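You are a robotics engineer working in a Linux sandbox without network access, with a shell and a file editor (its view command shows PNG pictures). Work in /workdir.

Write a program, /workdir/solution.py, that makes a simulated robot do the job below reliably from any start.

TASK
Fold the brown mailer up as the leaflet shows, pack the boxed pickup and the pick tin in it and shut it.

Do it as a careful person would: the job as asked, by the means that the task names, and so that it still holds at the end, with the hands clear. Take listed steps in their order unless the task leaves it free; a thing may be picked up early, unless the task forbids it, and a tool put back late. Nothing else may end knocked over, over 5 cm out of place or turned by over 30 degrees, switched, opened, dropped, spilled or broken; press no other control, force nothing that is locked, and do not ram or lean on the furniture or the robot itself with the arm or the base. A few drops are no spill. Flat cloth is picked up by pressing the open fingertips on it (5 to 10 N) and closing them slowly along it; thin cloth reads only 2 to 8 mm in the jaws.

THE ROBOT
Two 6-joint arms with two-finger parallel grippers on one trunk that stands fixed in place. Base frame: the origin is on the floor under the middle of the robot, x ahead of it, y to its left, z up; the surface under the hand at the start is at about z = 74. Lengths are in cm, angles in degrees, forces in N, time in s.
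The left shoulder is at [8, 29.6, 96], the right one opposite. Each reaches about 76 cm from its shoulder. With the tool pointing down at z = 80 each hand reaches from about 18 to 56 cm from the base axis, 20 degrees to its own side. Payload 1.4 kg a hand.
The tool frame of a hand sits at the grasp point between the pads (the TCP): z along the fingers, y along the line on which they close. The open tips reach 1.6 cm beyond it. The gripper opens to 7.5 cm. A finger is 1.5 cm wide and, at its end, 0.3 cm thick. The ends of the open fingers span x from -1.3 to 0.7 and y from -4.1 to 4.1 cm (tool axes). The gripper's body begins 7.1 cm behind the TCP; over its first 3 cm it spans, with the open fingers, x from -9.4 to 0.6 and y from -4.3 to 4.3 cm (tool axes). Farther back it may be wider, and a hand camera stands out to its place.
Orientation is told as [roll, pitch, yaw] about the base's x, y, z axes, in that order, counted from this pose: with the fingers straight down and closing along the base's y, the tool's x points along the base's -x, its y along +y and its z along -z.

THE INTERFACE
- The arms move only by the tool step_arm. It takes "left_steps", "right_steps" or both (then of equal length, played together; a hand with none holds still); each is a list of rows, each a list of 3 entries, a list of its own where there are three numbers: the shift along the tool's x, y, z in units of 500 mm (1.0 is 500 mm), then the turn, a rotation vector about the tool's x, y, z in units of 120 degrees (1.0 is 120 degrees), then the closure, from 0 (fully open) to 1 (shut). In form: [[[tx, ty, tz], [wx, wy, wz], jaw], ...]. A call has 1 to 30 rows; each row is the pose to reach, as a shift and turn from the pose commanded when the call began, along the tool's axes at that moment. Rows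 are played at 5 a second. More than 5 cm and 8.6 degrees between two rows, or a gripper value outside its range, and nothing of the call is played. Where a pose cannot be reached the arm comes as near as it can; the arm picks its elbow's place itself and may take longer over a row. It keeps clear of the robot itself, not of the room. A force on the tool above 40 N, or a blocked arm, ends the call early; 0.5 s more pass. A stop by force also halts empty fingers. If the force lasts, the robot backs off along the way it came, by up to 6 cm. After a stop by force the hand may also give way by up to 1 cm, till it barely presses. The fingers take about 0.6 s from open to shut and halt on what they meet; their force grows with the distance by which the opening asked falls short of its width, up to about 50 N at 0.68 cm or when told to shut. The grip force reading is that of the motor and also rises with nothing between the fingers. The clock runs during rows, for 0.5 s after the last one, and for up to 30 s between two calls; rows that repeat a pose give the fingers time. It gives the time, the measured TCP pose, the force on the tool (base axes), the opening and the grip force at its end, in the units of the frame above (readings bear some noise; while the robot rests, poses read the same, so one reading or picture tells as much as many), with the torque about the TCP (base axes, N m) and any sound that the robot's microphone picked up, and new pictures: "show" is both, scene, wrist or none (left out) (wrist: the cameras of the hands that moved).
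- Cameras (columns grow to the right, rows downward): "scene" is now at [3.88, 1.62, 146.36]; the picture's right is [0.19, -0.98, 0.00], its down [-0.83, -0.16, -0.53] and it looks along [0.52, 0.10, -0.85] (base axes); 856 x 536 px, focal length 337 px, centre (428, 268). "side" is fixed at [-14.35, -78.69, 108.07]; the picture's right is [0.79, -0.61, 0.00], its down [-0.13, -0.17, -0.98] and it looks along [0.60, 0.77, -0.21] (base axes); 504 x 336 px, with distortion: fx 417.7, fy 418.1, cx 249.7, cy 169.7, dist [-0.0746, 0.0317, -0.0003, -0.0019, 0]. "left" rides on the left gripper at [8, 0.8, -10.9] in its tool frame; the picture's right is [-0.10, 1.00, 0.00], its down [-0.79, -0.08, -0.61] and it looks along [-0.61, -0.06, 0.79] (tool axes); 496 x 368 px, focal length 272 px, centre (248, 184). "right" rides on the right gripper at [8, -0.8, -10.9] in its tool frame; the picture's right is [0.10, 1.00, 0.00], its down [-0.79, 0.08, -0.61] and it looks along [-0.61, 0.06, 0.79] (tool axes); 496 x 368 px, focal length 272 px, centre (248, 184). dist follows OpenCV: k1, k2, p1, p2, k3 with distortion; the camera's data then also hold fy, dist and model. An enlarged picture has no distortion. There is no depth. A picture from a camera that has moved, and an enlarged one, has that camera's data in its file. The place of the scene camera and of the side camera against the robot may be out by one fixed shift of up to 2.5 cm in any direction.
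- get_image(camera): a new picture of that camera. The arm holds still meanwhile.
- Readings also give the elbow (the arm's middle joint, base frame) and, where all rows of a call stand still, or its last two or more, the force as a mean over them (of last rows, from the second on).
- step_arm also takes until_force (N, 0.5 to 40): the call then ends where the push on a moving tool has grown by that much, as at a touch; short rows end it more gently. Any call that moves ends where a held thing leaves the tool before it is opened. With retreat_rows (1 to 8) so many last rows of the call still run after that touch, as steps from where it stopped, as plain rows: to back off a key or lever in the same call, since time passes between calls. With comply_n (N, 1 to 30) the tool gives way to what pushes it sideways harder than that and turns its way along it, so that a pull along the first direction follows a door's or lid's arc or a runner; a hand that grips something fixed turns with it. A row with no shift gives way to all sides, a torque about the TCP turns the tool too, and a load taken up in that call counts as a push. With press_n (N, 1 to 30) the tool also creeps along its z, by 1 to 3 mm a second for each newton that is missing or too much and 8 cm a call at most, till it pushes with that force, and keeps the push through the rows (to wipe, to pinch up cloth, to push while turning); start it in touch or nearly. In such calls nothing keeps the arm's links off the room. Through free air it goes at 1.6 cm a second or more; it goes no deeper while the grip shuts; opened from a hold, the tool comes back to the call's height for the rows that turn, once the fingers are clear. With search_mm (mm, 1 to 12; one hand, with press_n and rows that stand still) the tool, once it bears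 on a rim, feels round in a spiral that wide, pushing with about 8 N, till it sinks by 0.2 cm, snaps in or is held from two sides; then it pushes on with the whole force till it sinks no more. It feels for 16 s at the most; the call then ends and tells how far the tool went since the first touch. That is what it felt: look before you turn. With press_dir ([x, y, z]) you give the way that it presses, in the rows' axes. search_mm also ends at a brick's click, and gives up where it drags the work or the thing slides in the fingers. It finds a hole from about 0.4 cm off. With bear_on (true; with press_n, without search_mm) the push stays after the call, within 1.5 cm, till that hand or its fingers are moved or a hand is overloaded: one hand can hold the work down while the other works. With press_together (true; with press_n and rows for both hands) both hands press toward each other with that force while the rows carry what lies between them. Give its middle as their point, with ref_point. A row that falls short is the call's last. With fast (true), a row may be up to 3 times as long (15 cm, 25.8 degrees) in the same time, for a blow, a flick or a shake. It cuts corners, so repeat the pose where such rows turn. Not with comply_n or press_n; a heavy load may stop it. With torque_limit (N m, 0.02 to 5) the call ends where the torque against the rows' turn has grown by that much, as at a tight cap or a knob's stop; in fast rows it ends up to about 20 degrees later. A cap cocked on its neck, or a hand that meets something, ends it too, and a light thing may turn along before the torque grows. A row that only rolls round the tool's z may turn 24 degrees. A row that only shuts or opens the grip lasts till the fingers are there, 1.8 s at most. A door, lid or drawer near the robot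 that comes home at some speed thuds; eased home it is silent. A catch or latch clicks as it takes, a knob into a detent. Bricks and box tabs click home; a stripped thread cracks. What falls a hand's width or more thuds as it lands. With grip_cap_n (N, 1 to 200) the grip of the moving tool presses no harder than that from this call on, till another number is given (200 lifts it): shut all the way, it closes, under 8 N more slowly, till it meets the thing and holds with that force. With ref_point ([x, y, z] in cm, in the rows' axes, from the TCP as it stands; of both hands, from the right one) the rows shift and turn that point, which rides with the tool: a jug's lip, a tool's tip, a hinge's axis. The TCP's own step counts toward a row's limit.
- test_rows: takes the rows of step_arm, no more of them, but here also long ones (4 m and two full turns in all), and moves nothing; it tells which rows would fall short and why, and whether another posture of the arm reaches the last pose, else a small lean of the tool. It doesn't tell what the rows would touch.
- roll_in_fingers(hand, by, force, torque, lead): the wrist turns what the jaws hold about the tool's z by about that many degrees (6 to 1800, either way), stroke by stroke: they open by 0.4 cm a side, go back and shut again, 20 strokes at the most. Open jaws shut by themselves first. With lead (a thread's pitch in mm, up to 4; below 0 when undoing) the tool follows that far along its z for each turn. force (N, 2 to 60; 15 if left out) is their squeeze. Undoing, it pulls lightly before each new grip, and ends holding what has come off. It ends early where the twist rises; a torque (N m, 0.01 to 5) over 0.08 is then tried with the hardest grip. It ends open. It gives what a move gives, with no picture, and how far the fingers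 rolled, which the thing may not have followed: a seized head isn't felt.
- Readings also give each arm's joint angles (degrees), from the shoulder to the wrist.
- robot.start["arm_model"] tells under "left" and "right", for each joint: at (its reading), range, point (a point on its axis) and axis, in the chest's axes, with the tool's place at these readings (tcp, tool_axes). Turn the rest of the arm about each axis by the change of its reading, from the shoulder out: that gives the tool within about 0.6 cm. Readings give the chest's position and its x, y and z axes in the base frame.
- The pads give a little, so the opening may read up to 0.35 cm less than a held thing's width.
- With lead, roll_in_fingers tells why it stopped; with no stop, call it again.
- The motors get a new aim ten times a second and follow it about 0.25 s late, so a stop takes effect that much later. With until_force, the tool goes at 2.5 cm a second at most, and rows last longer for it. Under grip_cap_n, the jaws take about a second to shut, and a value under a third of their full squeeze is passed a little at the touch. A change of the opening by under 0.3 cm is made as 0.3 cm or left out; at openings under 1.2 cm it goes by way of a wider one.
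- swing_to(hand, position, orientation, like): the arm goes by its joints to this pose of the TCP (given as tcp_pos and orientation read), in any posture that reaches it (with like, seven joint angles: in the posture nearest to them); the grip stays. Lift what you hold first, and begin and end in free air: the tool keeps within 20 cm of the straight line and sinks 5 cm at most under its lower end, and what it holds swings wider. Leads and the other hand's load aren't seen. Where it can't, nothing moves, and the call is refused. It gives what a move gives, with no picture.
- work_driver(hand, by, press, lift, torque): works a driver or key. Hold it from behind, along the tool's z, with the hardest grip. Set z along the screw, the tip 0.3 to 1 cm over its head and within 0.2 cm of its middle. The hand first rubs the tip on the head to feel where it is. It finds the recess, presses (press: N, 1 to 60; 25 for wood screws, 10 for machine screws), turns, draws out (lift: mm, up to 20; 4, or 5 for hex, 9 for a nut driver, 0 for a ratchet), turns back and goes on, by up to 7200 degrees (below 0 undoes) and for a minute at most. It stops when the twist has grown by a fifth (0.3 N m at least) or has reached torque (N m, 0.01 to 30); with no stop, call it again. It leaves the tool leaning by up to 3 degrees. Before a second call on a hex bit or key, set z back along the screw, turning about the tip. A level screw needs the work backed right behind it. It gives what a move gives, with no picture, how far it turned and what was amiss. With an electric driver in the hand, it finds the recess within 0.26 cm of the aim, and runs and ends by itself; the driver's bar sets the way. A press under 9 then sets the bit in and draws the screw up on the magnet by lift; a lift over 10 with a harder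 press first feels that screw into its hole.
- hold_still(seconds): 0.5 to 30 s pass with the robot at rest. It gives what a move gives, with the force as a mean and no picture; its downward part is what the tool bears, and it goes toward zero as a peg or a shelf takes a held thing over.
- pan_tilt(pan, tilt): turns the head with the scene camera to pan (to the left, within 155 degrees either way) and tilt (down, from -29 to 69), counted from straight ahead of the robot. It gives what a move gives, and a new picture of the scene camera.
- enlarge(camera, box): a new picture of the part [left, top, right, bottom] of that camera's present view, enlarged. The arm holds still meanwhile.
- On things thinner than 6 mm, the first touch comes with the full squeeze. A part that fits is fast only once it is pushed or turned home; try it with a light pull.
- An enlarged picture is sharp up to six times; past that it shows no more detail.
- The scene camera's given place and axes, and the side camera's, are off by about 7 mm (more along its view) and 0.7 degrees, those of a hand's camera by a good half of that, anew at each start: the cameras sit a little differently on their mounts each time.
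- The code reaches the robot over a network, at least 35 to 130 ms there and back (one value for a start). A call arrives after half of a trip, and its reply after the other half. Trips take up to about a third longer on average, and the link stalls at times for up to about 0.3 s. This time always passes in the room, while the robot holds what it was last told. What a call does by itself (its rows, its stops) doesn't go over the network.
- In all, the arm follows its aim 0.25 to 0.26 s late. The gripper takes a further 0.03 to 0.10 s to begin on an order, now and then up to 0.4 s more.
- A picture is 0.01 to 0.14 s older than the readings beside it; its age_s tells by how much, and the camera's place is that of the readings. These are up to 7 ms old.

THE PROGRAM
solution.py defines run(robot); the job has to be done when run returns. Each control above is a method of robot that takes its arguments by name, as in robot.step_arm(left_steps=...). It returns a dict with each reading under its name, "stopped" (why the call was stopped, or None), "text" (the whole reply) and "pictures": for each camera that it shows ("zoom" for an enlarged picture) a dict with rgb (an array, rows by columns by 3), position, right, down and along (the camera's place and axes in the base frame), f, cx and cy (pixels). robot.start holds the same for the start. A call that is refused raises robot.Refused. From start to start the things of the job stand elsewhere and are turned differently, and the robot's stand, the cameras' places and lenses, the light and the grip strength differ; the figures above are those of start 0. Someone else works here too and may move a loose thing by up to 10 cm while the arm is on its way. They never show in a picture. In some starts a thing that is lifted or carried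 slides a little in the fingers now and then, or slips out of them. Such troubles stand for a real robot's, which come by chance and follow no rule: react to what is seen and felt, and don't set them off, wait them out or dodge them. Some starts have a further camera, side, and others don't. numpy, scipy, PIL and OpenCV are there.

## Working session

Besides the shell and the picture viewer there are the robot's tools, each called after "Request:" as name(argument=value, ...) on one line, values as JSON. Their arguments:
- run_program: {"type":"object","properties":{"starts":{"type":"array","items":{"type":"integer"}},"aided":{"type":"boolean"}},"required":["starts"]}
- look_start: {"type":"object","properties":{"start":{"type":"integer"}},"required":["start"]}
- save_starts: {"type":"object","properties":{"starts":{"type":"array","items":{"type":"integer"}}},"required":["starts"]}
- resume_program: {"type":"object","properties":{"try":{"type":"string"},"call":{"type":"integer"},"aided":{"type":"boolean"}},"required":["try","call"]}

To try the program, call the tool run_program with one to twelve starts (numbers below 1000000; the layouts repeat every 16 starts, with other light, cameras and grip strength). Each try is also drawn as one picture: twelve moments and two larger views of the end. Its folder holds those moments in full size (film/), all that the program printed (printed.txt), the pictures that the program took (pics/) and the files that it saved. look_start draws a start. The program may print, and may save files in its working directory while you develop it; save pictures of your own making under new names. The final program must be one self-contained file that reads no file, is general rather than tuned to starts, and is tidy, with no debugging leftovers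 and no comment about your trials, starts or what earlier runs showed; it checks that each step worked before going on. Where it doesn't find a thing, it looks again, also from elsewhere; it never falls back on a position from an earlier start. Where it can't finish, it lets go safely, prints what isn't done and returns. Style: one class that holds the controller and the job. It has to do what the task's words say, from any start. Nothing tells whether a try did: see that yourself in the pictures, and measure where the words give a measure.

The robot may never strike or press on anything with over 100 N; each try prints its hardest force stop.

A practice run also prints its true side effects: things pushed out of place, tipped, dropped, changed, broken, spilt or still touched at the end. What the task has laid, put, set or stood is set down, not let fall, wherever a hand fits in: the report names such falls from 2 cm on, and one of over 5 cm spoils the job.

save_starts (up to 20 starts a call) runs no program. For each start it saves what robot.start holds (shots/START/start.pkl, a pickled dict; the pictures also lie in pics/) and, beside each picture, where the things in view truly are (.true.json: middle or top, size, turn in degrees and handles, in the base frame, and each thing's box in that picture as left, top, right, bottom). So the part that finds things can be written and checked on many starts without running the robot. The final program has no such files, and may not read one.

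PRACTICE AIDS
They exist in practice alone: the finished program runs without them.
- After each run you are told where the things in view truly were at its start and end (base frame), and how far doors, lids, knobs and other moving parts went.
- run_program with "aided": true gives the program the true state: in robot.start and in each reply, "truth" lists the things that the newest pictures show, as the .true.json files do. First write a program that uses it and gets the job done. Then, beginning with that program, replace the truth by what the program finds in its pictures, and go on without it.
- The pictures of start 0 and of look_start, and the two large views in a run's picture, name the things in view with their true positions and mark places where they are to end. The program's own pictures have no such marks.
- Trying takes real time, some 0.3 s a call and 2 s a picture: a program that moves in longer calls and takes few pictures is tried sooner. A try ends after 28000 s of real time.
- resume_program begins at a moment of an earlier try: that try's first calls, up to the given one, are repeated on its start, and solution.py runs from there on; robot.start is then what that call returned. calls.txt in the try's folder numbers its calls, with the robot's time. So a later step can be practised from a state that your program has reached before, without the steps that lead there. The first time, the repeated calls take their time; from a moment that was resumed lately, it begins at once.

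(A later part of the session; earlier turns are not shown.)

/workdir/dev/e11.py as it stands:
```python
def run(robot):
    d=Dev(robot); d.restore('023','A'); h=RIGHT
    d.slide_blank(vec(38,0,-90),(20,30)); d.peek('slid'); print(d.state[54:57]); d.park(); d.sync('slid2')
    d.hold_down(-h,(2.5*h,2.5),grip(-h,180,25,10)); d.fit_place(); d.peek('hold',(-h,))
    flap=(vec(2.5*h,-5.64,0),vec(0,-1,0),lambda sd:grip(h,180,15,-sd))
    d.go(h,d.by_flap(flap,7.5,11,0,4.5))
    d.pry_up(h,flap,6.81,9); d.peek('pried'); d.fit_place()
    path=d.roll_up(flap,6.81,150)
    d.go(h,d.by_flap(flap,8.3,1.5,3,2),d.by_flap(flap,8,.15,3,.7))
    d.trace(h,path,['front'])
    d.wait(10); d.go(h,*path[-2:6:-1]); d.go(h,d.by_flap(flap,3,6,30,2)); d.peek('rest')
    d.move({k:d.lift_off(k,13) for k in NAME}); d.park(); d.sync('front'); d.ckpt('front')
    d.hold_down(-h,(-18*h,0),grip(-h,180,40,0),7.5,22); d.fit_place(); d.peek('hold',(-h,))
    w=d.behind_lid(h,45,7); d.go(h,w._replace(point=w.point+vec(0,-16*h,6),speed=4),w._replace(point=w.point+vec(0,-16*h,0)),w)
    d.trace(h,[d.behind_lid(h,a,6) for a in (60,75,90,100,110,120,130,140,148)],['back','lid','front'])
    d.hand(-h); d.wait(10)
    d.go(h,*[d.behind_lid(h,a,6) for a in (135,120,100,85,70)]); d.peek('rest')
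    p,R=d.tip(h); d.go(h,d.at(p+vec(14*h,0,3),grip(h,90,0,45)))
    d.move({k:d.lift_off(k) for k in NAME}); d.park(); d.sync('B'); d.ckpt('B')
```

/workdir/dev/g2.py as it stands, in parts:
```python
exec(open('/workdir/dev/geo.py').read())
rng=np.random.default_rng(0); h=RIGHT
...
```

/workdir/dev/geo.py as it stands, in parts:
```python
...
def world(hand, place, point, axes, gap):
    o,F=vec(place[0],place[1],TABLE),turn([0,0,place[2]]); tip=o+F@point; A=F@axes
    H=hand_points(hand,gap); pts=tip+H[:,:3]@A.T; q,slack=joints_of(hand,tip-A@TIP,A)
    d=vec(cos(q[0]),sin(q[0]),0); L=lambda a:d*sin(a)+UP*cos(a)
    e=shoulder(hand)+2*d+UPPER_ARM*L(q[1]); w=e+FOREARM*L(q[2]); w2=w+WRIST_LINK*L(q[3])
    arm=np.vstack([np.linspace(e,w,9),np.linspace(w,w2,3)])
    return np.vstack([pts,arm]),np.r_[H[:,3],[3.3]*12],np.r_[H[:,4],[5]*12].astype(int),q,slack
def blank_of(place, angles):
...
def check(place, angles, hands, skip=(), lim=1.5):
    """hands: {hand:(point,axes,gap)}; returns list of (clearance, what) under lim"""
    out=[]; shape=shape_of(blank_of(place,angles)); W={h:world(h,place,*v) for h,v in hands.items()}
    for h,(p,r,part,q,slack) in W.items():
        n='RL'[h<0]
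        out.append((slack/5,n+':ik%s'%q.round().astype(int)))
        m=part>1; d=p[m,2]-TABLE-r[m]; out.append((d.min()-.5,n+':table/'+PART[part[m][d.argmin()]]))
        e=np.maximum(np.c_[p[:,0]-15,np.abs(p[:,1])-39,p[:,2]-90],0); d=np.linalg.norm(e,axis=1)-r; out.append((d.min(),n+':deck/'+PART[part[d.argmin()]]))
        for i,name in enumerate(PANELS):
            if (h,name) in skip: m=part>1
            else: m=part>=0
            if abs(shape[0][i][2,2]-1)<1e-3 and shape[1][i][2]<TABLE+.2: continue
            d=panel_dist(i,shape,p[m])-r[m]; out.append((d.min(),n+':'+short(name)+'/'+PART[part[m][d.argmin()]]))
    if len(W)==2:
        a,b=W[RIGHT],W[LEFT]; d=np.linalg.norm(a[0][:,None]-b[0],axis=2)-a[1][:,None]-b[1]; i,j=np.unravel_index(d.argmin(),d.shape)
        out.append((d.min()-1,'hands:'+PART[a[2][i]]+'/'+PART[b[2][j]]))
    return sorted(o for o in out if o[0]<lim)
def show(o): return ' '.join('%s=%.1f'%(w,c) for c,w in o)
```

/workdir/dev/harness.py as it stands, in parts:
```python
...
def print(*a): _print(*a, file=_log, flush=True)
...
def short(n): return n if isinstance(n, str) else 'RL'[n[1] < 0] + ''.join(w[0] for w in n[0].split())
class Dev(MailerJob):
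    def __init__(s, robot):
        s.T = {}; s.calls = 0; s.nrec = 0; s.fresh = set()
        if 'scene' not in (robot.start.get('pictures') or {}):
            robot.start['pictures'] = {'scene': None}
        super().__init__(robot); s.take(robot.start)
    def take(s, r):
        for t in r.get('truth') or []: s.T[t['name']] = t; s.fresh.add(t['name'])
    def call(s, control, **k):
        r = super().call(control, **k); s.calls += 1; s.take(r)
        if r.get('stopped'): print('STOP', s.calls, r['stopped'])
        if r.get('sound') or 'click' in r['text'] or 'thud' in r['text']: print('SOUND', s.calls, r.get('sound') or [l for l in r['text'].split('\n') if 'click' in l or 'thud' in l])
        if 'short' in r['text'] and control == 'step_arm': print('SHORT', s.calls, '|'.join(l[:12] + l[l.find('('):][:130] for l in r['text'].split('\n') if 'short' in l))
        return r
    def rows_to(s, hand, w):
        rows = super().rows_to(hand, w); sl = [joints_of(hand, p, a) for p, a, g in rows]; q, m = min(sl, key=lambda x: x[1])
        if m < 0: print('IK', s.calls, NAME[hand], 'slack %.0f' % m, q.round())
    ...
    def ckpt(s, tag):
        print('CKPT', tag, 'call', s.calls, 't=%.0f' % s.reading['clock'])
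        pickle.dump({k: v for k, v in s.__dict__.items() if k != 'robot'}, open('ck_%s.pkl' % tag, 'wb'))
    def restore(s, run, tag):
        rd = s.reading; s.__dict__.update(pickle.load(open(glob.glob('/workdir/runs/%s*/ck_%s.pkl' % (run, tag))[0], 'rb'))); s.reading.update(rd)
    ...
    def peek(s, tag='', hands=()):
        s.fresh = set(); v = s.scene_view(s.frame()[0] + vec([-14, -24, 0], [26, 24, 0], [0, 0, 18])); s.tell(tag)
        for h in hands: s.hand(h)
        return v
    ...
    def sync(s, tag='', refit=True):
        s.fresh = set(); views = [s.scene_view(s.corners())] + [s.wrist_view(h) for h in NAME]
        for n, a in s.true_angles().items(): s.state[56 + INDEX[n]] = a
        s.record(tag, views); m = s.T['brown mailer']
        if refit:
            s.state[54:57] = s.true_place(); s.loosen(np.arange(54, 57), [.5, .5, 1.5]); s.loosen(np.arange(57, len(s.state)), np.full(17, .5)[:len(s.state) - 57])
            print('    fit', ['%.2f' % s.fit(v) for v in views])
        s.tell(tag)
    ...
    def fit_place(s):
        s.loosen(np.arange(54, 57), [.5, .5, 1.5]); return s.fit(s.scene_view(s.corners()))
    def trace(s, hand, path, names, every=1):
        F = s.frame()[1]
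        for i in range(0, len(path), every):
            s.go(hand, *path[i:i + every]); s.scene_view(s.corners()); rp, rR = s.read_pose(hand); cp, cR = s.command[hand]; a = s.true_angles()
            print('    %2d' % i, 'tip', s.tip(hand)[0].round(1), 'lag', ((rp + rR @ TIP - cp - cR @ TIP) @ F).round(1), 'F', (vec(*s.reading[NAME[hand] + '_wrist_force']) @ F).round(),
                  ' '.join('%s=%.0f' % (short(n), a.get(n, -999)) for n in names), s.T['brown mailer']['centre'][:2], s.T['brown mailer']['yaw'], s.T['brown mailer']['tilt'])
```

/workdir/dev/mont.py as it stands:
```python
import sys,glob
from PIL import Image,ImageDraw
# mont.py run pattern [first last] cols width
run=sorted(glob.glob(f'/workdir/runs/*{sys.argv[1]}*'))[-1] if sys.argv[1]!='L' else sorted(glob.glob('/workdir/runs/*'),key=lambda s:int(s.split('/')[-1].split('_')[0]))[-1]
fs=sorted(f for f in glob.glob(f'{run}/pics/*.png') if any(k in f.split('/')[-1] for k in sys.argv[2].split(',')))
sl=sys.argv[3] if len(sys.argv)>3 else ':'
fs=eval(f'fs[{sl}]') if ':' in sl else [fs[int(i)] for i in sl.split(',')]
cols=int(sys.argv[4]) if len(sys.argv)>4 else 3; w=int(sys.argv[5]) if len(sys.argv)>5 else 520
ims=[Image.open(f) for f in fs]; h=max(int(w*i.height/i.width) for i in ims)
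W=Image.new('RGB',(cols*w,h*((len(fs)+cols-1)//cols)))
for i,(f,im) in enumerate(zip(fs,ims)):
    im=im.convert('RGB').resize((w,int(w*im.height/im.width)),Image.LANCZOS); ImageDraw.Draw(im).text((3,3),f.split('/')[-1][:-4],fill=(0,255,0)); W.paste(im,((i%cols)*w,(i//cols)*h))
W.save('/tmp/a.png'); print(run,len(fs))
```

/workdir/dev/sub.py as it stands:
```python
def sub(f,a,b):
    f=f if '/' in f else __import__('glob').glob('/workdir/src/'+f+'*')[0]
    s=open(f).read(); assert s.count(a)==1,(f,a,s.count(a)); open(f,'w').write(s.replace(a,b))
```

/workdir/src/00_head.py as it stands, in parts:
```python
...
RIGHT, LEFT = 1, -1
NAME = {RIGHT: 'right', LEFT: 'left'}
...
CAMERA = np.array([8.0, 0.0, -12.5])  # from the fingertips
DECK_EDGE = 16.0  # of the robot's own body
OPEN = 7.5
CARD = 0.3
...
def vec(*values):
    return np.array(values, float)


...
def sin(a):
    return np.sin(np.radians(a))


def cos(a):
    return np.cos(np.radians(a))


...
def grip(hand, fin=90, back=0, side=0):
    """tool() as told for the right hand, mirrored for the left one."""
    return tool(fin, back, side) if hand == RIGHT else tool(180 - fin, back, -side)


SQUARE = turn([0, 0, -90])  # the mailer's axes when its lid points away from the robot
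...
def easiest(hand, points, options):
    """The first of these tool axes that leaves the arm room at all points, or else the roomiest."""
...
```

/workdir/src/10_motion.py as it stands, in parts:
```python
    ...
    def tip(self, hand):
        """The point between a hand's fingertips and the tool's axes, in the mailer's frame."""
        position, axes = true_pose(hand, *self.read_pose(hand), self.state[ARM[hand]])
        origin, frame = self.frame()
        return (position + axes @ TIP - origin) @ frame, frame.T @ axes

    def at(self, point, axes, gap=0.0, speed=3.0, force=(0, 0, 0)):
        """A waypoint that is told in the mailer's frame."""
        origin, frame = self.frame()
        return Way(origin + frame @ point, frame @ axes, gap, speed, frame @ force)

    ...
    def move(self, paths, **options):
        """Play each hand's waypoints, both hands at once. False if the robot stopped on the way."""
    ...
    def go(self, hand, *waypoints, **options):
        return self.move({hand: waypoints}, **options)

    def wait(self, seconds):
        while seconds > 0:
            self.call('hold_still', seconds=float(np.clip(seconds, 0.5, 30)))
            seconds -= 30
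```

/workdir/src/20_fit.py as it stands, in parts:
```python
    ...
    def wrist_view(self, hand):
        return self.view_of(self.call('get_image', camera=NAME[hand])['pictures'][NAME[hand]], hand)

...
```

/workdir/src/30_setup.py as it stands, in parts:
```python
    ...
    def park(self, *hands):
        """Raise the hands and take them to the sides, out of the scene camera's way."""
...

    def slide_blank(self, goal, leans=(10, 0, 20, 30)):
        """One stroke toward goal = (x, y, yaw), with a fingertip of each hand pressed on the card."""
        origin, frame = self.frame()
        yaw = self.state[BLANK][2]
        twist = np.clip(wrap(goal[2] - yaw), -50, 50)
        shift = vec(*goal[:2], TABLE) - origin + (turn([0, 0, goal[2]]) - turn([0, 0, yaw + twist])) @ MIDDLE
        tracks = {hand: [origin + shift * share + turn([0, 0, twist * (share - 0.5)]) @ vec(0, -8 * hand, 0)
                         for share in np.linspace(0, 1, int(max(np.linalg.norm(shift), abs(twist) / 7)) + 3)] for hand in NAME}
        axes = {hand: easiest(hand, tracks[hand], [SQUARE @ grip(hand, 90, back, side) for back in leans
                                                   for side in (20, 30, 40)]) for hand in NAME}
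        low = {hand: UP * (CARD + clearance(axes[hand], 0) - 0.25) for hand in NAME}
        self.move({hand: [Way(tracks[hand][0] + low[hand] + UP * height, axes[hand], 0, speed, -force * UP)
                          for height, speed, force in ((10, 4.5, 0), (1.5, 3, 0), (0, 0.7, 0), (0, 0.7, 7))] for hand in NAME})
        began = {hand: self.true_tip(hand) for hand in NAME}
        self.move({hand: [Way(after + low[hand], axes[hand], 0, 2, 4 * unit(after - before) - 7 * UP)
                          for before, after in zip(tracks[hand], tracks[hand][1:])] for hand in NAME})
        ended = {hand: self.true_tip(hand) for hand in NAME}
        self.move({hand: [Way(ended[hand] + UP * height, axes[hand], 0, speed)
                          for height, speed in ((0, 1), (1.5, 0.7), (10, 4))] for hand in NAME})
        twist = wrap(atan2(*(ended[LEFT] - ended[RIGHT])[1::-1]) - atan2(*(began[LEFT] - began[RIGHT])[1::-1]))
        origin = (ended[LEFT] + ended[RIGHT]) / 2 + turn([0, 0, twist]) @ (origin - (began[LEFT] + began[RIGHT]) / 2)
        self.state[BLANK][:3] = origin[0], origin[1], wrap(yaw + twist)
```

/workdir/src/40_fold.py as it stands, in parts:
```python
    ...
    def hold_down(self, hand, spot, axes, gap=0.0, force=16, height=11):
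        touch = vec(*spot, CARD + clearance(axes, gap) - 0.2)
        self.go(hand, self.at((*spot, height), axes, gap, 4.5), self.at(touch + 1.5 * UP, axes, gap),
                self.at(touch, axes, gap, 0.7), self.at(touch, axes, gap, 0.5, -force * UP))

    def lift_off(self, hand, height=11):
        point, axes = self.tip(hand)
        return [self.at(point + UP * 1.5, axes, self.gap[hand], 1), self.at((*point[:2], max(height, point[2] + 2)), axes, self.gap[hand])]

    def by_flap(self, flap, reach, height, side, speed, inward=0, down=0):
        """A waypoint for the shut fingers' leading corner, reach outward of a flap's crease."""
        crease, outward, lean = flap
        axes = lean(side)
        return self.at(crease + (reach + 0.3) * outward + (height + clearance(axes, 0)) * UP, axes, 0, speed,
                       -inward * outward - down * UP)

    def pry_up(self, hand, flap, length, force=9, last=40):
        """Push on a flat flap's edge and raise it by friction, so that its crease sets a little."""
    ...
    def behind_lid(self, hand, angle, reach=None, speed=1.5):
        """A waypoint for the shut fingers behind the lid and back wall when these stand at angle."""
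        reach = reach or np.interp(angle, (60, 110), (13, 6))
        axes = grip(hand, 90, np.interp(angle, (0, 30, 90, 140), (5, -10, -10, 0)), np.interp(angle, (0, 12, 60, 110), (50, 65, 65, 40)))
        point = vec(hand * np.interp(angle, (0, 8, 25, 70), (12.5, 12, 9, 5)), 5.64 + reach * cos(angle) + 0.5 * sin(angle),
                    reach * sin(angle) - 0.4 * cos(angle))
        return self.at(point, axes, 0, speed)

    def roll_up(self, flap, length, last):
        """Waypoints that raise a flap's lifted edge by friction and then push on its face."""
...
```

View /tmp/a.png

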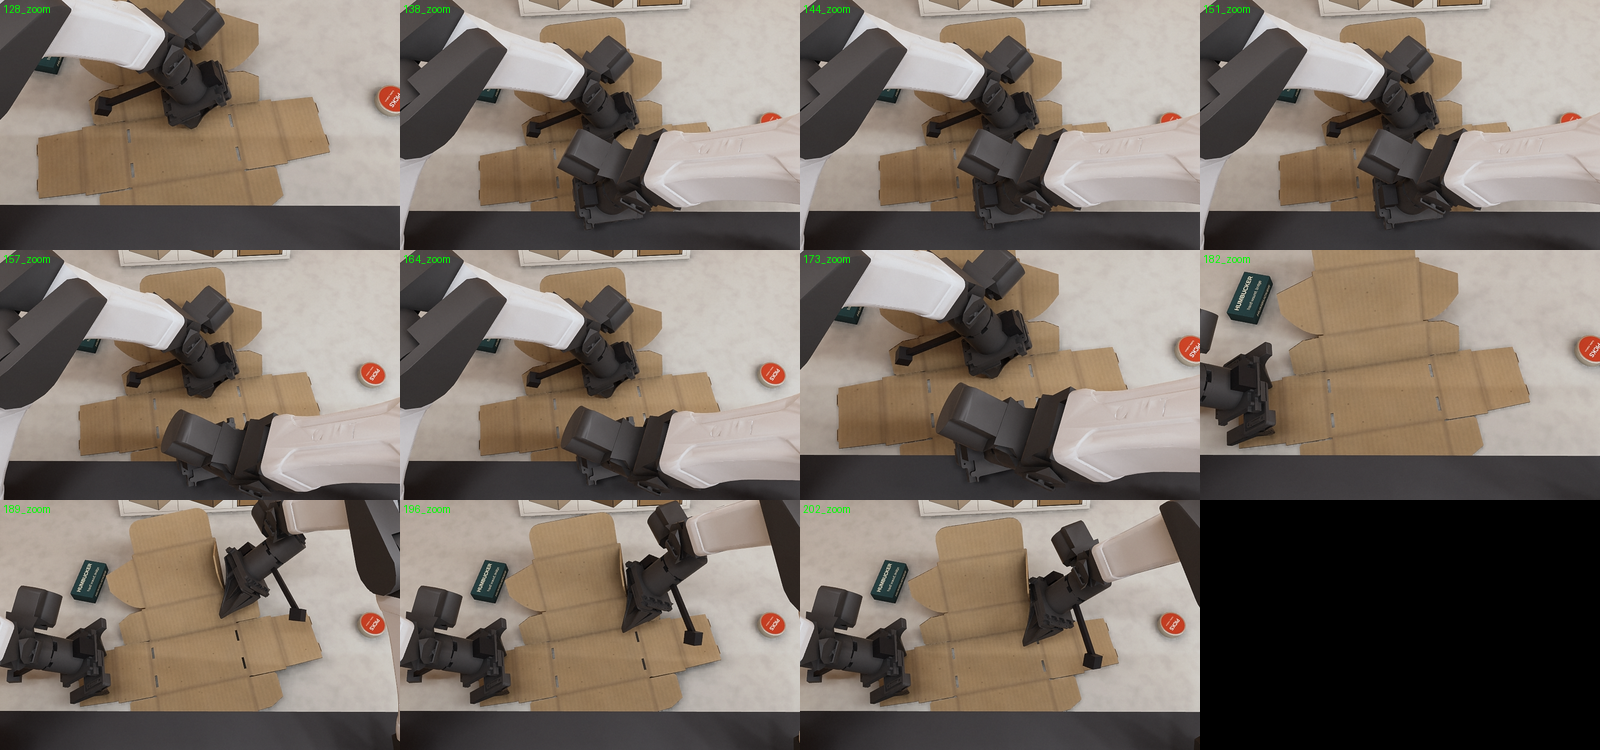

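```bash
cd /workdir; python3 - <<'EOF'
exec(open('dev/sub.py').read())
sub('dev/harness.py',"""if 'short' in l))
        return r""","""if 'short' in l))
        if getattr(s, 'strict', 1) and (r.get('stopped') or ('short' in r['text'] and control == 'step_arm')):
            s.strict = 0; s.peek('abort', NAME); raise RuntimeError('abort')
        return r""")
sub('dev/geo.py',"p[:,0]-15,np.abs","p[:,0]-16,np.abs")
sub('dev/geo.py',"out=[]; shape","out=[]; shape") 
sub('30',"""        axes = {hand: easiest(hand, tracks[hand], [SQUARE @ grip(hand, 90, back, side) for back in leans
                                                   for side in (20, 30, 40)]) for hand in NAME}""","""        axes = {hand: easiest(hand, tracks[hand], [SQUARE @ grip(hand, 180, 36, side) for side in (0, -10, -20, -30)])
                for hand in NAME}""")
sub('30',"def slide_blank(self, goal, leans=(10, 0, 20, 30)):","def slide_blank(self, goal, spread=8):")
sub('30',"vec(0, -8 * hand, 0)","vec(0, -spread * hand, 0)")
sub('00',"DECK_EDGE = 16.0  # of the robot's own body","DECK_EDGE = 18.5  # the nearest that a hand's camera may come, for the robot's own body")
EOF
cat > dev/g3.py <<'EOF'
exec(open('/workdir/dev/geo.py').read())
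import itertools
h=RIGHT
for x in (37,39):
  for t in (48,60,75,95,120,147):
    res=[]
    for X,fin,back,side in itertools.product((7.5,),(70,90,110,130),(-15,-5,5,15,25),(30,42,54,66)):
        r=6; A=grip(h,fin,back,side); p=vec(X,5.64+r*cos(t)+.8*sin(t),r*sin(t)-.8*cos(t))
        o=check((x,0,-90),{'back':max(t,56),'front':88,('wing',h):17},{h:(p,A,0)},[],lim=99)
        o=[k for k in o if not k[1].endswith('/tip')]
        res.append((o[0][0],X,fin,back,side,show(o[:2])))
    for r in sorted(res,reverse=True)[:2]: print(x,t,'%.1f'%r[0],r[1:])
EOF
time python3 dev/g3.py
```

```text
37 48 0.3 (7.5, 90, -15, 66, 'R:ik[  8  88 102 198 -66 -13]=0.3 R:Rw/body=0.4')
37 48 0.2 (7.5, 130, 25, 66, 'R:Rw/body=0.2 R:Rbe/finger=0.5')
37 60 1.3 (7.5, 70, 25, 42, 'R:front/camera=1.3 R:Rfe/camera=1.5')
37 60 0.1 (7.5, 90, -15, 66, 'R:Rw/body=0.1 R:ik[  9  81 108 198 -66 -13]=2.3')
37 75 5.1 (7.5, 70, -15, 54, 'R:table/body=5.1 R:tuck/body=5.8')
37 75 4.5 (7.5, 110, 5, 66, 'R:ik[  9  70 115 192 -66 -16]=4.5 R:table/body=4.7')
37 95 6.0 (7.5, 130, 25, 54, 'R:ik[ 11  53 123 178 -58 -15]=6.0 R:tuck/body=6.3')
37 95 5.8 (7.5, 110, 5, 54, 'R:tuck/body=5.8 R:ik[ 12  56 119 183 -54  -7]=6.8')
37 120 7.0 (7.5, 90, -5, 42, 'R:tuck/camera=7.0 R:Rfe/camera=7.8')
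37 120 6.8 (7.5, 130, 15, 42, 'R:tuck/body=6.8 R:ik[ 17  49 119 181 -44 -18]=7.9')
37 147 7.2 (7.5, 130, 5, 30, 'R:ik[ 23  49 118 184 -30 -17]=7.2 R:table/body=8.7')
37 147 7.1 (7.5, 110, -5, 30, 'R:ik[ 22  50 119 185 -30  -1]=7.1 R:table/body=8.1')
39 48 0.1 (7.5, 110, 15, 66, 'R:Rw/body=0.1 R:Rbe/finger=0.2')
39 48 0.1 (7.5, 70, -15, 66, 'R:Rbe/finger=0.1 R:Rw/body=0.1')
39 60 1.3 (7.5, 70, 25, 42, 'R:front/camera=1.3 R:Rfe/camera=1.5')
39 60 0.1 (7.5, 110, 5, 66, 'R:Rw/finger=0.1 R:ik[  8  85 101 194 -65 -17]=0.8')
39 75 5.1 (7.5, 70, -15, 54, 'R:table/body=5.1 R:tuck/body=5.8')
39 75 3.3 (7.5, 110, 5, 66, 'R:ik[  9  77 108 193 -65 -17]=3.3 R:table/body=4.7')
39 95 6.0 (7.5, 130, 25, 54, 'R:ik[ 11  57 119 179 -58 -16]=6.0 R:tuck/body=6.3')
39 95 5.8 (7.5, 110, 5, 54, 'R:tuck/body=5.8 R:ik[ 11  61 114 183 -54  -8]=6.5')
39 120 7.0 (7.5, 90, -5, 42, 'R:tuck/camera=7.0 R:Rfe/camera=7.8')
39 120 6.8 (7.5, 130, 15, 42, 'R:tuck/body=6.8 R:ik[ 16  54 115 182 -44 -19]=6.9')
39 147 7.1 (7.5, 90, -5, 30, 'R:tuck/camera=7.1 R:table/body=8.1')
39 147 6.7 (7.5, 130, 15, 42, 'R:table/body=6.7 R:ik[ 17  51 122 181 -44 -18]=8.5')
real	0m8.991s
user	0m8.761s
sys	0m0.298s
```

```bash
cd /workdir; cat >> src/40_fold.py <<'EOF'

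    def behind_back_wall(self, hand, angle, aside=None, speed=1.5):
        axes = grip(hand, 110, np.interp(angle, (60, 95, 147), (2, 5, -5)), np.interp(angle, (60, 95, 147), (64, 54, 32)))
        point = vec(hand * (aside or np.interp(angle, (65, 100), (8.5, 3))), 5.64 + 6 * cos(angle) + 0.6 * sin(angle),
                    CARD / 2 + 6 * sin(angle) - 0.6 * cos(angle))
        return self.at(point, axes, 0, speed)
EOF
python3 - <<'EOF'
exec(open('dev/sub.py').read())
sub('dev/e11.py',"vec(38,0,-90),(20,30))","vec(38,0,-90),12)")
sub('dev/e11.py',"w=d.behind_lid(h,45,7); d.go(h,w._replace(point=w.point+vec(0,-16*h,6),speed=4),w._replace(point=w.point+vec(0,-16*h,0)),w)",
"w=d.behind_back_wall(h,50,17); d.go(h,w._replace(point=w.point+vec(0,-3*h,6),speed=4),w,d.behind_back_wall(h,50))")
sub('dev/e11.py',"d.behind_lid(h,a,6) for a in (60,","d.behind_back_wall(h,a) for a in (60,")
sub('dev/e11.py',"d.behind_lid(h,a,6) for a in (135","d.behind_back_wall(h,a) for a in (135")
EOF
dev/mk e11
```

```text
(no output)
```

Request:
resume_program(try="023_start13", call=93, aided=true)

```text
start 13: the program crashed; ended at 131 s after 15 calls; force stops 0; side effects: spares box is still touched; picture: runs/025_start13/film.png
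truly, at the start (base frame, cm): brown mailer middle [35.2, -3.3, 74.1], turned -79.0 degrees; boxed pickup middle [46.8, 24.4, 75.3], turned -12.0 degrees; brown mailer inside top [35.6, -3.2, 74.3], turned -79.0 degrees; pick tin middle [36.5, -35.6, 74.8], turned 139.0 degrees; brown mailer left outer wall middle [32.9, 9.3, 74.1], turned to -0.0 degrees (shut 90.0, open 0.0); brown mailer left wall top middle [32.2, 13.0, 74.1], turned to 0.0 degrees (shut 90.0, open 0.0); brown mailer left front ear middle [24.3, 6.4, 74.1], turned to -0.0 degrees (shut 90.0, open 0.0); brown mailer left inner wall middle [31.5, 16.6, 74.1], turned to 0.0 degrees (shut 90.0, open 0.0); brown mailer left back ear middle [41.9, 9.6, 74.1], turned to 0.0 degrees (shut 90.0, open 0.0); brown mailer front wall middle [26.3, -5.0, 74.1], turned to 0.0 degrees (shut 90.0, open 0.0); brown mailer back wall middle [44.2, -1.6, 74.1], turned to -0.0 degrees (shut 90.0, open 0.0); brown mailer right wall top middle [38.3, -19.6, 74.1], turned to 0.0 degrees (shut 90.0, open 0.0); brown mailer right inner wall middle [38.9, -23.3, 74.1], turned to 0.0 degrees (shut 90.0, open 0.0); brown mailer right front ear middle [28.5, -16.3, 74.1], turned to -0.0 degrees (shut 90.0, open 0.0); brown mailer right outer wall middle [37.6, -15.9, 74.1], turned to -0.0 degrees (shut 90.0, open 0.0); brown mailer left lid wing middle [51.0, 10.6, 74.1], turned to 0.0 degrees (shut 90.0, open 0.0)
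truly, at the end (base frame, cm): brown mailer middle [37.1, -0.3, 74.1], turned -86.0 degrees; boxed pickup middle [46.8, 24.4, 75.3], turned -12.0 degrees; brown mailer inside top [37.5, -0.3, 74.3], turned -86.0 degrees; pick tin middle [36.5, -35.6, 74.8], turned 139.0 degrees; brown mailer back wall middle [44.8, 0.3, 76.9], turned to 52.2 degrees (shut 90.0, open 0.0); brown mailer front wall middle [28.0, -1.0, 74.2], turned to 1.0 degrees (shut 90.0, open 0.0); brown mailer right front ear middle [29.0, -12.5, 74.2], turned to 0.0 degrees (shut 90.0, open 0.0); brown mailer right back ear middle [45.6, -11.2, 76.8], turned to 1.3 degrees (shut 90.0, open 0.0); brown mailer right outer wall middle [38.1, -13.1, 74.2], turned to 0.0 degrees (shut 90.0, open 0.0); brown mailer lid middle [50.3, 0.7, 83.9], turned to -0.5 degrees (shut 90.0, open 0.0); brown mailer left back ear middle [43.9, 11.8, 76.8], turned to 0.0 degrees (shut 90.0, open 0.0); brown mailer left front ear middle [27.3, 10.5, 74.2], turned to 0.0 degrees (shut 90.0, open 0.0); brown mailer left outer wall middle [36.1, 12.5, 74.2], turned to 0.1 degrees (shut 90.0, open 0.0); brown mailer right wall top middle [38.3, -16.8, 74.2], turned to 0.1 degrees (shut 90.0, open 0.0); brown mailer right lid wing middle [50.5, -10.0, 84.4], turned to 17.0 degrees (shut 90.0, open 0.0); brown mailer left lid wing middle [49.5, 11.4, 83.9], turned to 0.0 degrees (shut 90.0, open 0.0)
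truly, parts that move: brown mailer left outer wall turns from 90 (shut) to 0 (open) degrees: -0 at the start, -0 to 0.1 on the way, 0.1 at the end; brown mailer left wall top turns from 90 (shut) to 0 (open) degrees: 0 at the start, 0 to 0.2 on the way, 0.2 at the end; brown mailer left front ear turns from 90 (shut) to 0 (open) degrees: -0 at the start, -0 to -0 on the way, 0 at the end; brown mailer left inner wall turns from 90 (shut) to 0 (open) degrees: 0 at the start, 0 to 0 on the way, 0 at the end; brown mailer left back ear turns from 90 (shut) to 0 (open) degrees: 0 at the start, 0 to 0 on the way, 0 at the end; brown mailer front wall turns from 90 (shut) to 0 (open) degrees: 0 at the start, 0 to 1 on the way, 1 at the end; brown mailer back wall turns from 90 (shut) to 0 (open) degrees: -0 at the start, -0 to 56 on the way, 52.2 at the end; brown mailer right wall top turns from 90 (shut) to 0 (open) degrees: 0 at the start, 0 to 0.1 on the way, 0.1 at the end
Traceback (most recent call last):
  File "solution.py", line 736, in run
    d.pry_up(h,flap,6.81,9); d.peek('pried'); d.fit_place()
    ~~~~~~~~^^^^^^^^^^^^^^^
  File "solution.py", line 610, in pry_up
    self.follow(hand, path + path[-1:] * 3)
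    ~~~~~~~~~~~^^^^^^^^^^^^^^^^^^^^^^^^^^^^
  File "solution.py", line 623, in follow
    self.go(hand, *path)
    ~~~~~~~^^^^^^^^^^^^^
  File "solution.py", line 352, in go
    return self.move({hand: waypoints}, **options)
           ~~~~~~~~~^^^^^^^^^^^^^^^^^^^^^^^^^^^^^^
  File "solution.py", line 342, in move
    reply = self.call('step_arm', **steps, **options)
  File "solution.py", line 683, in call
    s.strict = 0; s.peek('abort', NAME); raise RuntimeError('abort')
                                         ^^^^^^^^^^^^^^^^^^^^^^^^^^^
RuntimeError: abort
```

```bash
cd /workdir; dev/l; python3 dev/mont.py L zoom 3:40:3 4 400
```

```text
== runs/025_start13
slid       t=112 [36.7, -0.3, 74.2] -86.0 0 back?=52 lid?=-1 tuck?=-2 Rbe=1 Rw=17
[ 38.89  -0.14 -87.11]
    fit ['0.77', '0.66', '0.69']
slid2      t=115 [36.7, -0.3, 74.2] -86.0 0 back?=52 lid?=-1 tuck?=-2 Rbe=1 Rw=17
hold       t=121 [36.7, -0.3, 74.1] -86.0 0 back=52 tuck?=-2 Rbe=1 Rw=17
     left tip [2.13 2.26 0.2 ] lag [ 1.21 -0.03  1.43] rot [-0.8 -3.6  0.8] F [-0.1  1.1 19.2] w 0.0
SHORT 107 right hand o(row 10: the arm would meet the other arm; short by 0.7 cm and 1.0 degrees)
abort      t=131 [37.1, -0.3, 74.1] -86.0 0 front=1 back=52 tuck?=-2 Rbe=1 Rw=17
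     right tip [ 1.64 -8.13  4.2 ] lag [0.16 0.39 3.76] rot [-1.5 -0.1 -0.3] F [ 1.2 -1.8 -1.2] w 0.0
     left tip [2.19 2.46 0.18] lag [1.27 0.17 1.41] rot [-0.3 -3.9  0.7] F [-0.6  1.3 18.2] w 0.0
Traceback (most recent call last):
  File "solution.py", line 736, in run
    d.pry_up(h,flap,6.81,9); d.peek('pried'); d.fit_place()
    ~~~~~~~~^^^^^^^^^^^^^^^
  File "solution.py", line 610, in pry_up
    self.follow(hand, path + path[-1:] * 3)
    ~~~~~~~~~~~^^^^^^^^^^^^^^^^^^^^^^^^^^^^
  File "solution.py", line 623, in follow
    self.go(hand, *path)
    ~~~~~~~^^^^^^^^^^^^^
  File "solution.py", line 352, in go
    return self.move({hand: waypoints}, **options)
           ~~~~~~~~~^^^^^^^^^^^^^^^^^^^^^^^^^^^^^^
  File "solution.py", line 342, in move
    reply = self.call('step_arm', **steps, **options)
  File "solution.py", line 683, in call
    s.strict = 0; s.peek('abort', NAME); raise RuntimeError('abort')
                                         ^^^^^^^^^^^^^^^^^^^^^^^^^^^
RuntimeError: abort
/workdir/runs/025_start13 1
```

View /tmp/a.png

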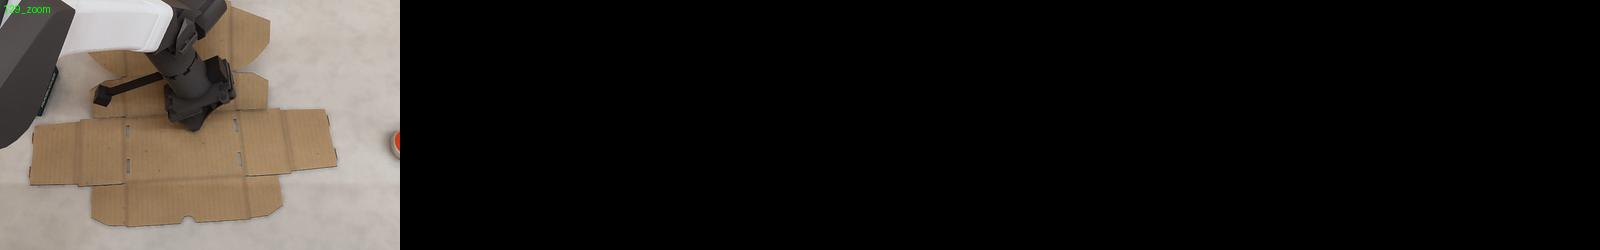

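```bash
cd /workdir; python3 dev/mont.py L zoom 0:9 3 620; ls runs/025*/film | head -20; python3 - <<'EOF'
import pickle
s=pickle.load(open('/workdir/shots/0/start.pkl','rb')); print(s.keys()); print(s['arm_model']['right'])
EOF
```

```text
/workdir/runs/025_start13 5
00_102s.png
01_102s.png
02_110s.png
03_110s.png
04_110s.png
05_121s.png
06_121s.png
07_128s.png
08_128s.png
09_128s.png
10_131s.png
11_131s.png
dict_keys(['stopped', 'text', 'clock', 'left_tcp_pos', 'left_orientation', 'left_wrist_force', 'left_ft_torque', 'left_width', 'left_gripper_force', 'left_joint angles', 'left_elbow', 'right_tcp_pos', 'right_orientation', 'right_wrist_force', 'right_ft_torque', 'right_width', 'right_gripper_force', 'right_joint angles', 'right_elbow', 'chest position', 'chest axes', 'head pan, tilt', 'pictures', 'arm_model'])
{'at': [-23.98, 25.79, 0.0, 79.63, 74.11, 90.48, -23.78], 'range': [[-148.0, 173.0], [-88.0, 118.0], [0.0, 0.0], [2.0, 175.0], [-88.0, 88.0], [2.0, 178.0], [-118.0, 118.0]], 'point': [[6.0, -30.0, -4.09], [7.83, -30.81, 0.0], [7.83, -30.81, 0.0], [18.32, -35.48, 23.77], [41.36, -45.73, 23.04], [45.02, -47.36, 15.67], [41.43, -45.79, 12.11]], 'axis': [[0.0, 0.0, 1.0], [0.4065, 0.9137, 0.0], [0.0, 0.0, 0.0], [0.4065, 0.9137, 0.0], [0.4065, 0.9137, 0.0], [-0.9136, 0.4065, -0.0081], [0.004, -0.0109, -0.9999]], 'slides': [False, False, False, False, False, False, False], 'tcp': [37.08, -45.92, -1.01], 'tool_axes': [[-1.0, 0.0035, -0.0041], [0.0035, 0.9999, -0.0109], [0.004, -0.0109, -0.9999]]}
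```

View /workdir/runs/025_start13/film.png

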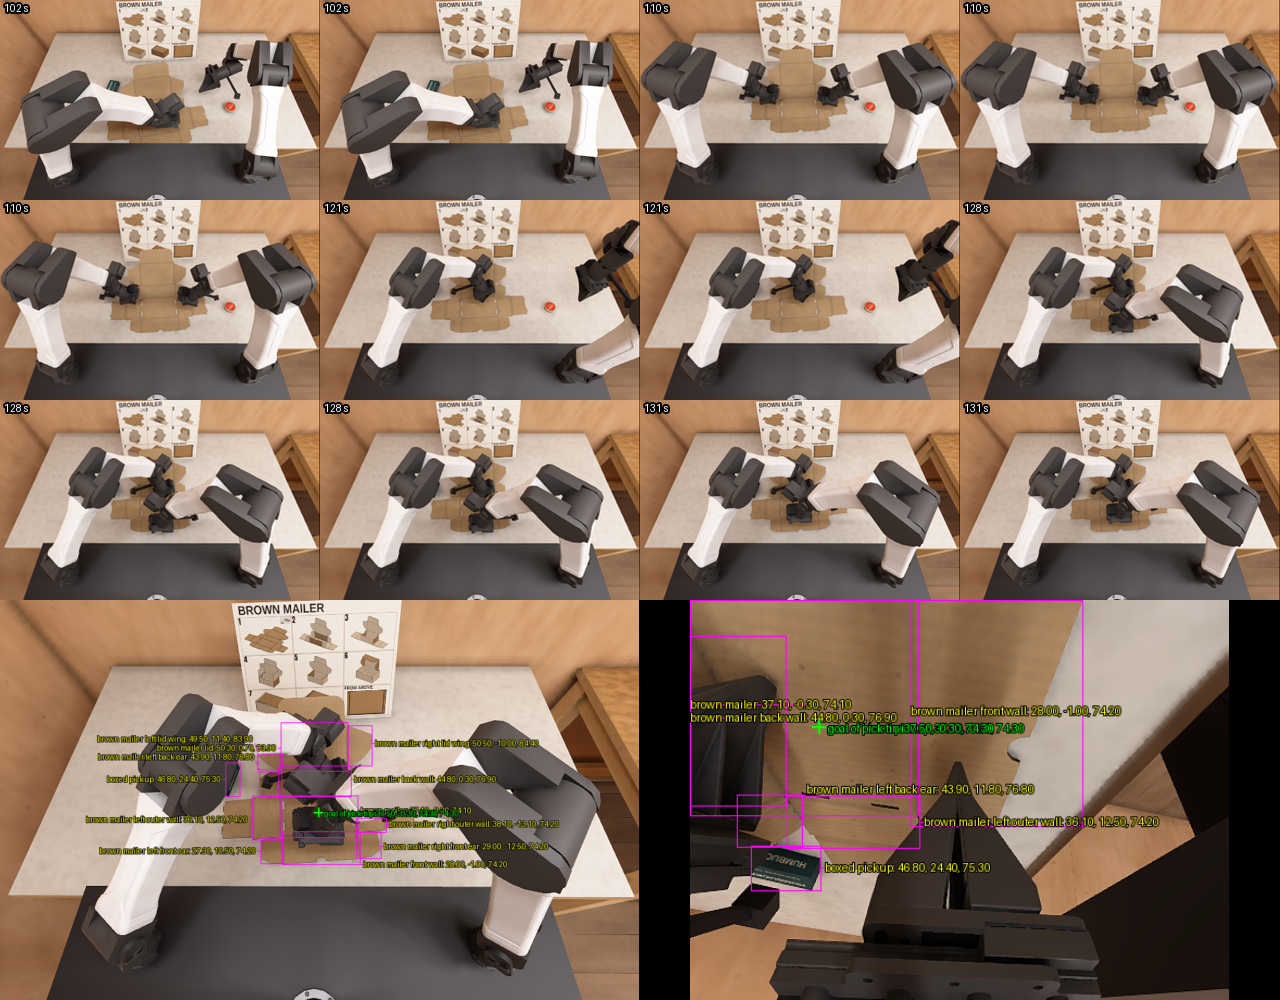

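```bash
cd /workdir; python3 - <<'EOF'
exec(open('dev/sub.py').read())
sub('dev/geo.py',"""    arm=np.vstack([np.linspace(e,w,9),np.linspace(w,w2,3)])
    return np.vstack([pts,arm]),np.r_[H[:,3],[3.3]*12],np.r_[H[:,4],[5]*12].astype(int),q,slack""",
"""    arm=np.vstack([np.linspace(e,w,9),np.linspace(w,w2,3),[w2+k*L(q[3]-90) for k in (3,6)]])
    return np.vstack([pts,arm]),np.r_[H[:,3],[3.6]*14],np.r_[H[:,4],[5]*14].astype(int),q,slack""")
EOF
cat > dev/g4.py <<'EOF'
exec(open('/workdir/dev/geo.py').read())
h=RIGHT
P=(37.5,0,-87)
print(show(check(P,{'back':52},{h:(vec(2,-8,4),grip(h,180,15,10),0),-h:(vec(1,2.4,-1),grip(-h,180,22,10),0)},lim=6)))
for b1,b2,s2 in ((15,25,10),(30,30,10),(35,35,10),(35,35,0),(25,38,10)):
  for t,p,s in ((40,vec(2.5,-8,4),10),(90,vec(2.5,-5,5.5),-28),(150,vec(2.5,-.5,2.5),-32)):
    print(b1,b2,s2,t,show(check(P,{'back':62,'front':t},{h:(p,grip(h,180,b1,s),0),-h:(vec(1.5,3,0),grip(-h,180,b2-3,s2),0)},[(h,'front')],lim=4)))
EOF
python3 dev/g4.py; cat runs/025*/calls.txt | tail -18 | cut -c1-100
```

```text
hands:arm/arm=-3.0 L:back/body=1.6 L:lid/body=1.8 L:Lbe/camera=2.9 L:Lw/camera=3.6 L:Rw/body=3.8 L:tuck/arm=3.8 L:Rbe/finger=4.6 L:table/camera=4.7
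15 25 10 40 hands:arm/arm=-2.0 L:lid/body=0.4 L:tuck/arm=0.6 L:back/body=0.6 L:Lbe/camera=1.9 L:Lw/camera=2.0 L:Rw/body=2.0 L:Rbe/finger=3.5
15 25 10 90 L:lid/body=0.4 L:tuck/arm=0.6 L:back/body=0.6 L:Lbe/camera=1.9 L:Lw/camera=2.0 L:Rw/body=2.0 L:Rbe/finger=3.5
15 25 10 150 L:lid/body=0.4 L:tuck/arm=0.6 L:back/body=0.6 hands:body/body=0.9 L:front/finger=1.9 L:Lbe/camera=1.9 L:Lw/camera=2.0 L:Rw/body=2.0 L:Rbe/finger=3.5
30 30 10 40 L:lid/body=0.3 L:back/body=0.4 L:tuck/arm=0.6 hands:arm/arm=1.4 L:Lbe/camera=1.6 L:Lw/camera=2.1 L:Rw/body=2.8
30 30 10 90 L:lid/body=0.3 L:back/body=0.4 L:tuck/arm=0.6 L:Lbe/camera=1.6 L:Lw/camera=2.1 L:Rw/body=2.8
30 30 10 150 L:lid/body=0.3 L:back/body=0.4 L:tuck/arm=0.6 hands:body/body=1.1 L:Lbe/camera=1.6 L:front/finger=1.8 L:Lw/camera=2.1 L:Rw/body=2.8
35 35 10 40 L:back/body=0.2 L:lid/body=0.3 L:tuck/arm=0.6 L:Lbe/camera=1.2 hands:body/body=1.9 L:Lw/camera=2.5 L:table/camera=3.5 L:Rw/body=3.7
35 35 10 90 L:back/body=0.2 L:lid/body=0.3 L:tuck/arm=0.6 L:Lbe/camera=1.2 L:Lw/camera=2.5 L:table/camera=3.5 L:Rw/body=3.7 R:Rfe/finger=3.8
35 35 10 150 L:back/body=0.2 L:lid/body=0.3 L:tuck/arm=0.6 L:Lbe/camera=1.2 hands:body/body=1.5 L:front/finger=1.7 L:Lw/camera=2.5 R:Rfe/camera=3.5 L:Lfe/camera=3.5 L:table/camera=3.5 L:Rw/body=3.7
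35 35 0 40 hands:body/body=-0.4 L:back/body=1.6 L:lid/body=1.6 L:Lbe/camera=2.3 L:Lw/camera=3.5 L:table/camera=3.8
35 35 0 90 L:back/body=1.6 L:lid/body=1.6 L:Lbe/camera=2.3 hands:body/body=3.3 L:Lw/camera=3.5 L:table/camera=3.8 R:Rfe/finger=3.8
35 35 0 150 hands:body/body=-0.6 L:front/finger=1.0 L:back/body=1.6 L:lid/body=1.6 L:Lbe/camera=2.3 L:Lfe/camera=2.7 R:Rfe/camera=3.5 L:Lw/camera=3.5 L:table/camera=3.8
25 38 10 40 L:back/body=0.1 L:lid/body=0.3 L:tuck/arm=0.6 L:Lbe/camera=1.0 hands:body/body=1.9 L:Lw/body=2.6 L:table/camera=2.8
25 38 10 90 L:back/body=0.1 L:lid/body=0.3 L:tuck/arm=0.6 L:Lbe/camera=1.0 L:Lw/body=2.6 L:table/camera=2.8
25 38 10 150 L:back/body=0.1 L:lid/body=0.3 L:tuck/arm=0.6 L:Lbe/camera=1.0 hands:body/body=1.5 L:front/finger=1.7 L:Lw/body=2.6 L:table/camera=2.8 L:Lfe/camera=3.1
91 102.4 s enlarge
92 102.5 s get_image
93 102.5 s get_image
94 107.1 s step_arm
95 110.0 s step_arm
96 112.1 s step_arm
97 112.2 s enlarge
98 115.4 s step_arm
99 115.5 s enlarge
100 115.6 s get_image
101 115.7 s get_image
102 120.8 s step_arm
103 120.9 s enlarge
104 121.0 s enlarge
105 123.8 s step_arm
106 128.2 s step_arm
107 130.8 s step_arm
108 130.9 s enlarge
```

```bash
cd /workdir; cat > dev/e12.py <<'EOF'
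def run(robot):
    d=Dev(robot); d.restore('023','A'); h=RIGHT
    d.slide_blank(vec(39,0,-90),12); d.peek('slid'); print(d.state[54:57]); d.park(); d.sync('slid2'); d.ckpt('slid')
    d.hold_down(-h,(2.5*h,2.5),grip(-h,180,30,8)); d.fit_place(); d.peek('hold',(-h,))
    flap=(vec(2.5*h,-5.64,0),vec(0,-1,0),lambda sd:grip(h,180,30,-sd))
    d.go(h,d.by_flap(flap,7.5,11,0,4.5))
    def fol(hand,path):
        d.hand(h,'bite'); d.wrist_view(h)
        for w in path[:5]: d.trace(hand,[w],['front']); d.wrist_view(h)
    d.follow=fol
    d.pry_up(h,flap,6.81,9); d.peek('pried'); d.fit_place()
    path=d.roll_up(flap,6.81,150)
    d.go(h,d.by_flap(flap,8.3,1.5,3,2),d.by_flap(flap,8,.15,3,.7))
    d.trace(h,path,['front'])
    d.wait(10); d.go(h,*path[-2:6:-1]); d.go(h,d.by_flap(flap,3,6,30,2)); d.peek('rest')
    d.move({k:d.lift_off(k,13) for k in NAME}); d.park(); d.sync('front'); d.ckpt('front')
    d.hold_down(-h,(-18*h,0),grip(-h,180,40,0),7.5,22); d.fit_place(); d.peek('hold',(-h,))
    w=d.behind_back_wall(h,45,17); d.go(h,w._replace(point=w.point+vec(0,-3*h,6),speed=4),w,d.behind_back_wall(h,45))
    d.trace(h,[d.behind_back_wall(h,a) for a in (60,75,90,100,110,120,130,140,148)],['back','lid','front'])
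    d.hand(-h); d.wait(10)
    d.go(h,*[d.behind_back_wall(h,a) for a in (135,120,100,85,70)]); d.peek('rest')
    p,R=d.tip(h); d.go(h,d.at(p+vec(14*h,0,3),grip(h,90,0,45)))
    d.move({k:d.lift_off(k) for k in NAME}); d.park(); d.sync('B'); d.ckpt('B')
EOF
python3 - <<'EOF'
exec(open('dev/sub.py').read())
sub('dev/harness.py',"raise RuntimeError('abort')","raise Abort")
sub('dev/harness.py',"class Dev(","class Abort(Exception): pass\nclass Dev(")
open('dev/tail.py','w').write('''
_run=run
def run(robot):
    try: _run(robot)
    except Abort: pass
''')
sub('dev/mk',"dev/$1.py >","dev/$1.py dev/tail.py >")
EOF
dev/mk e12
```

```text
(no output)
```

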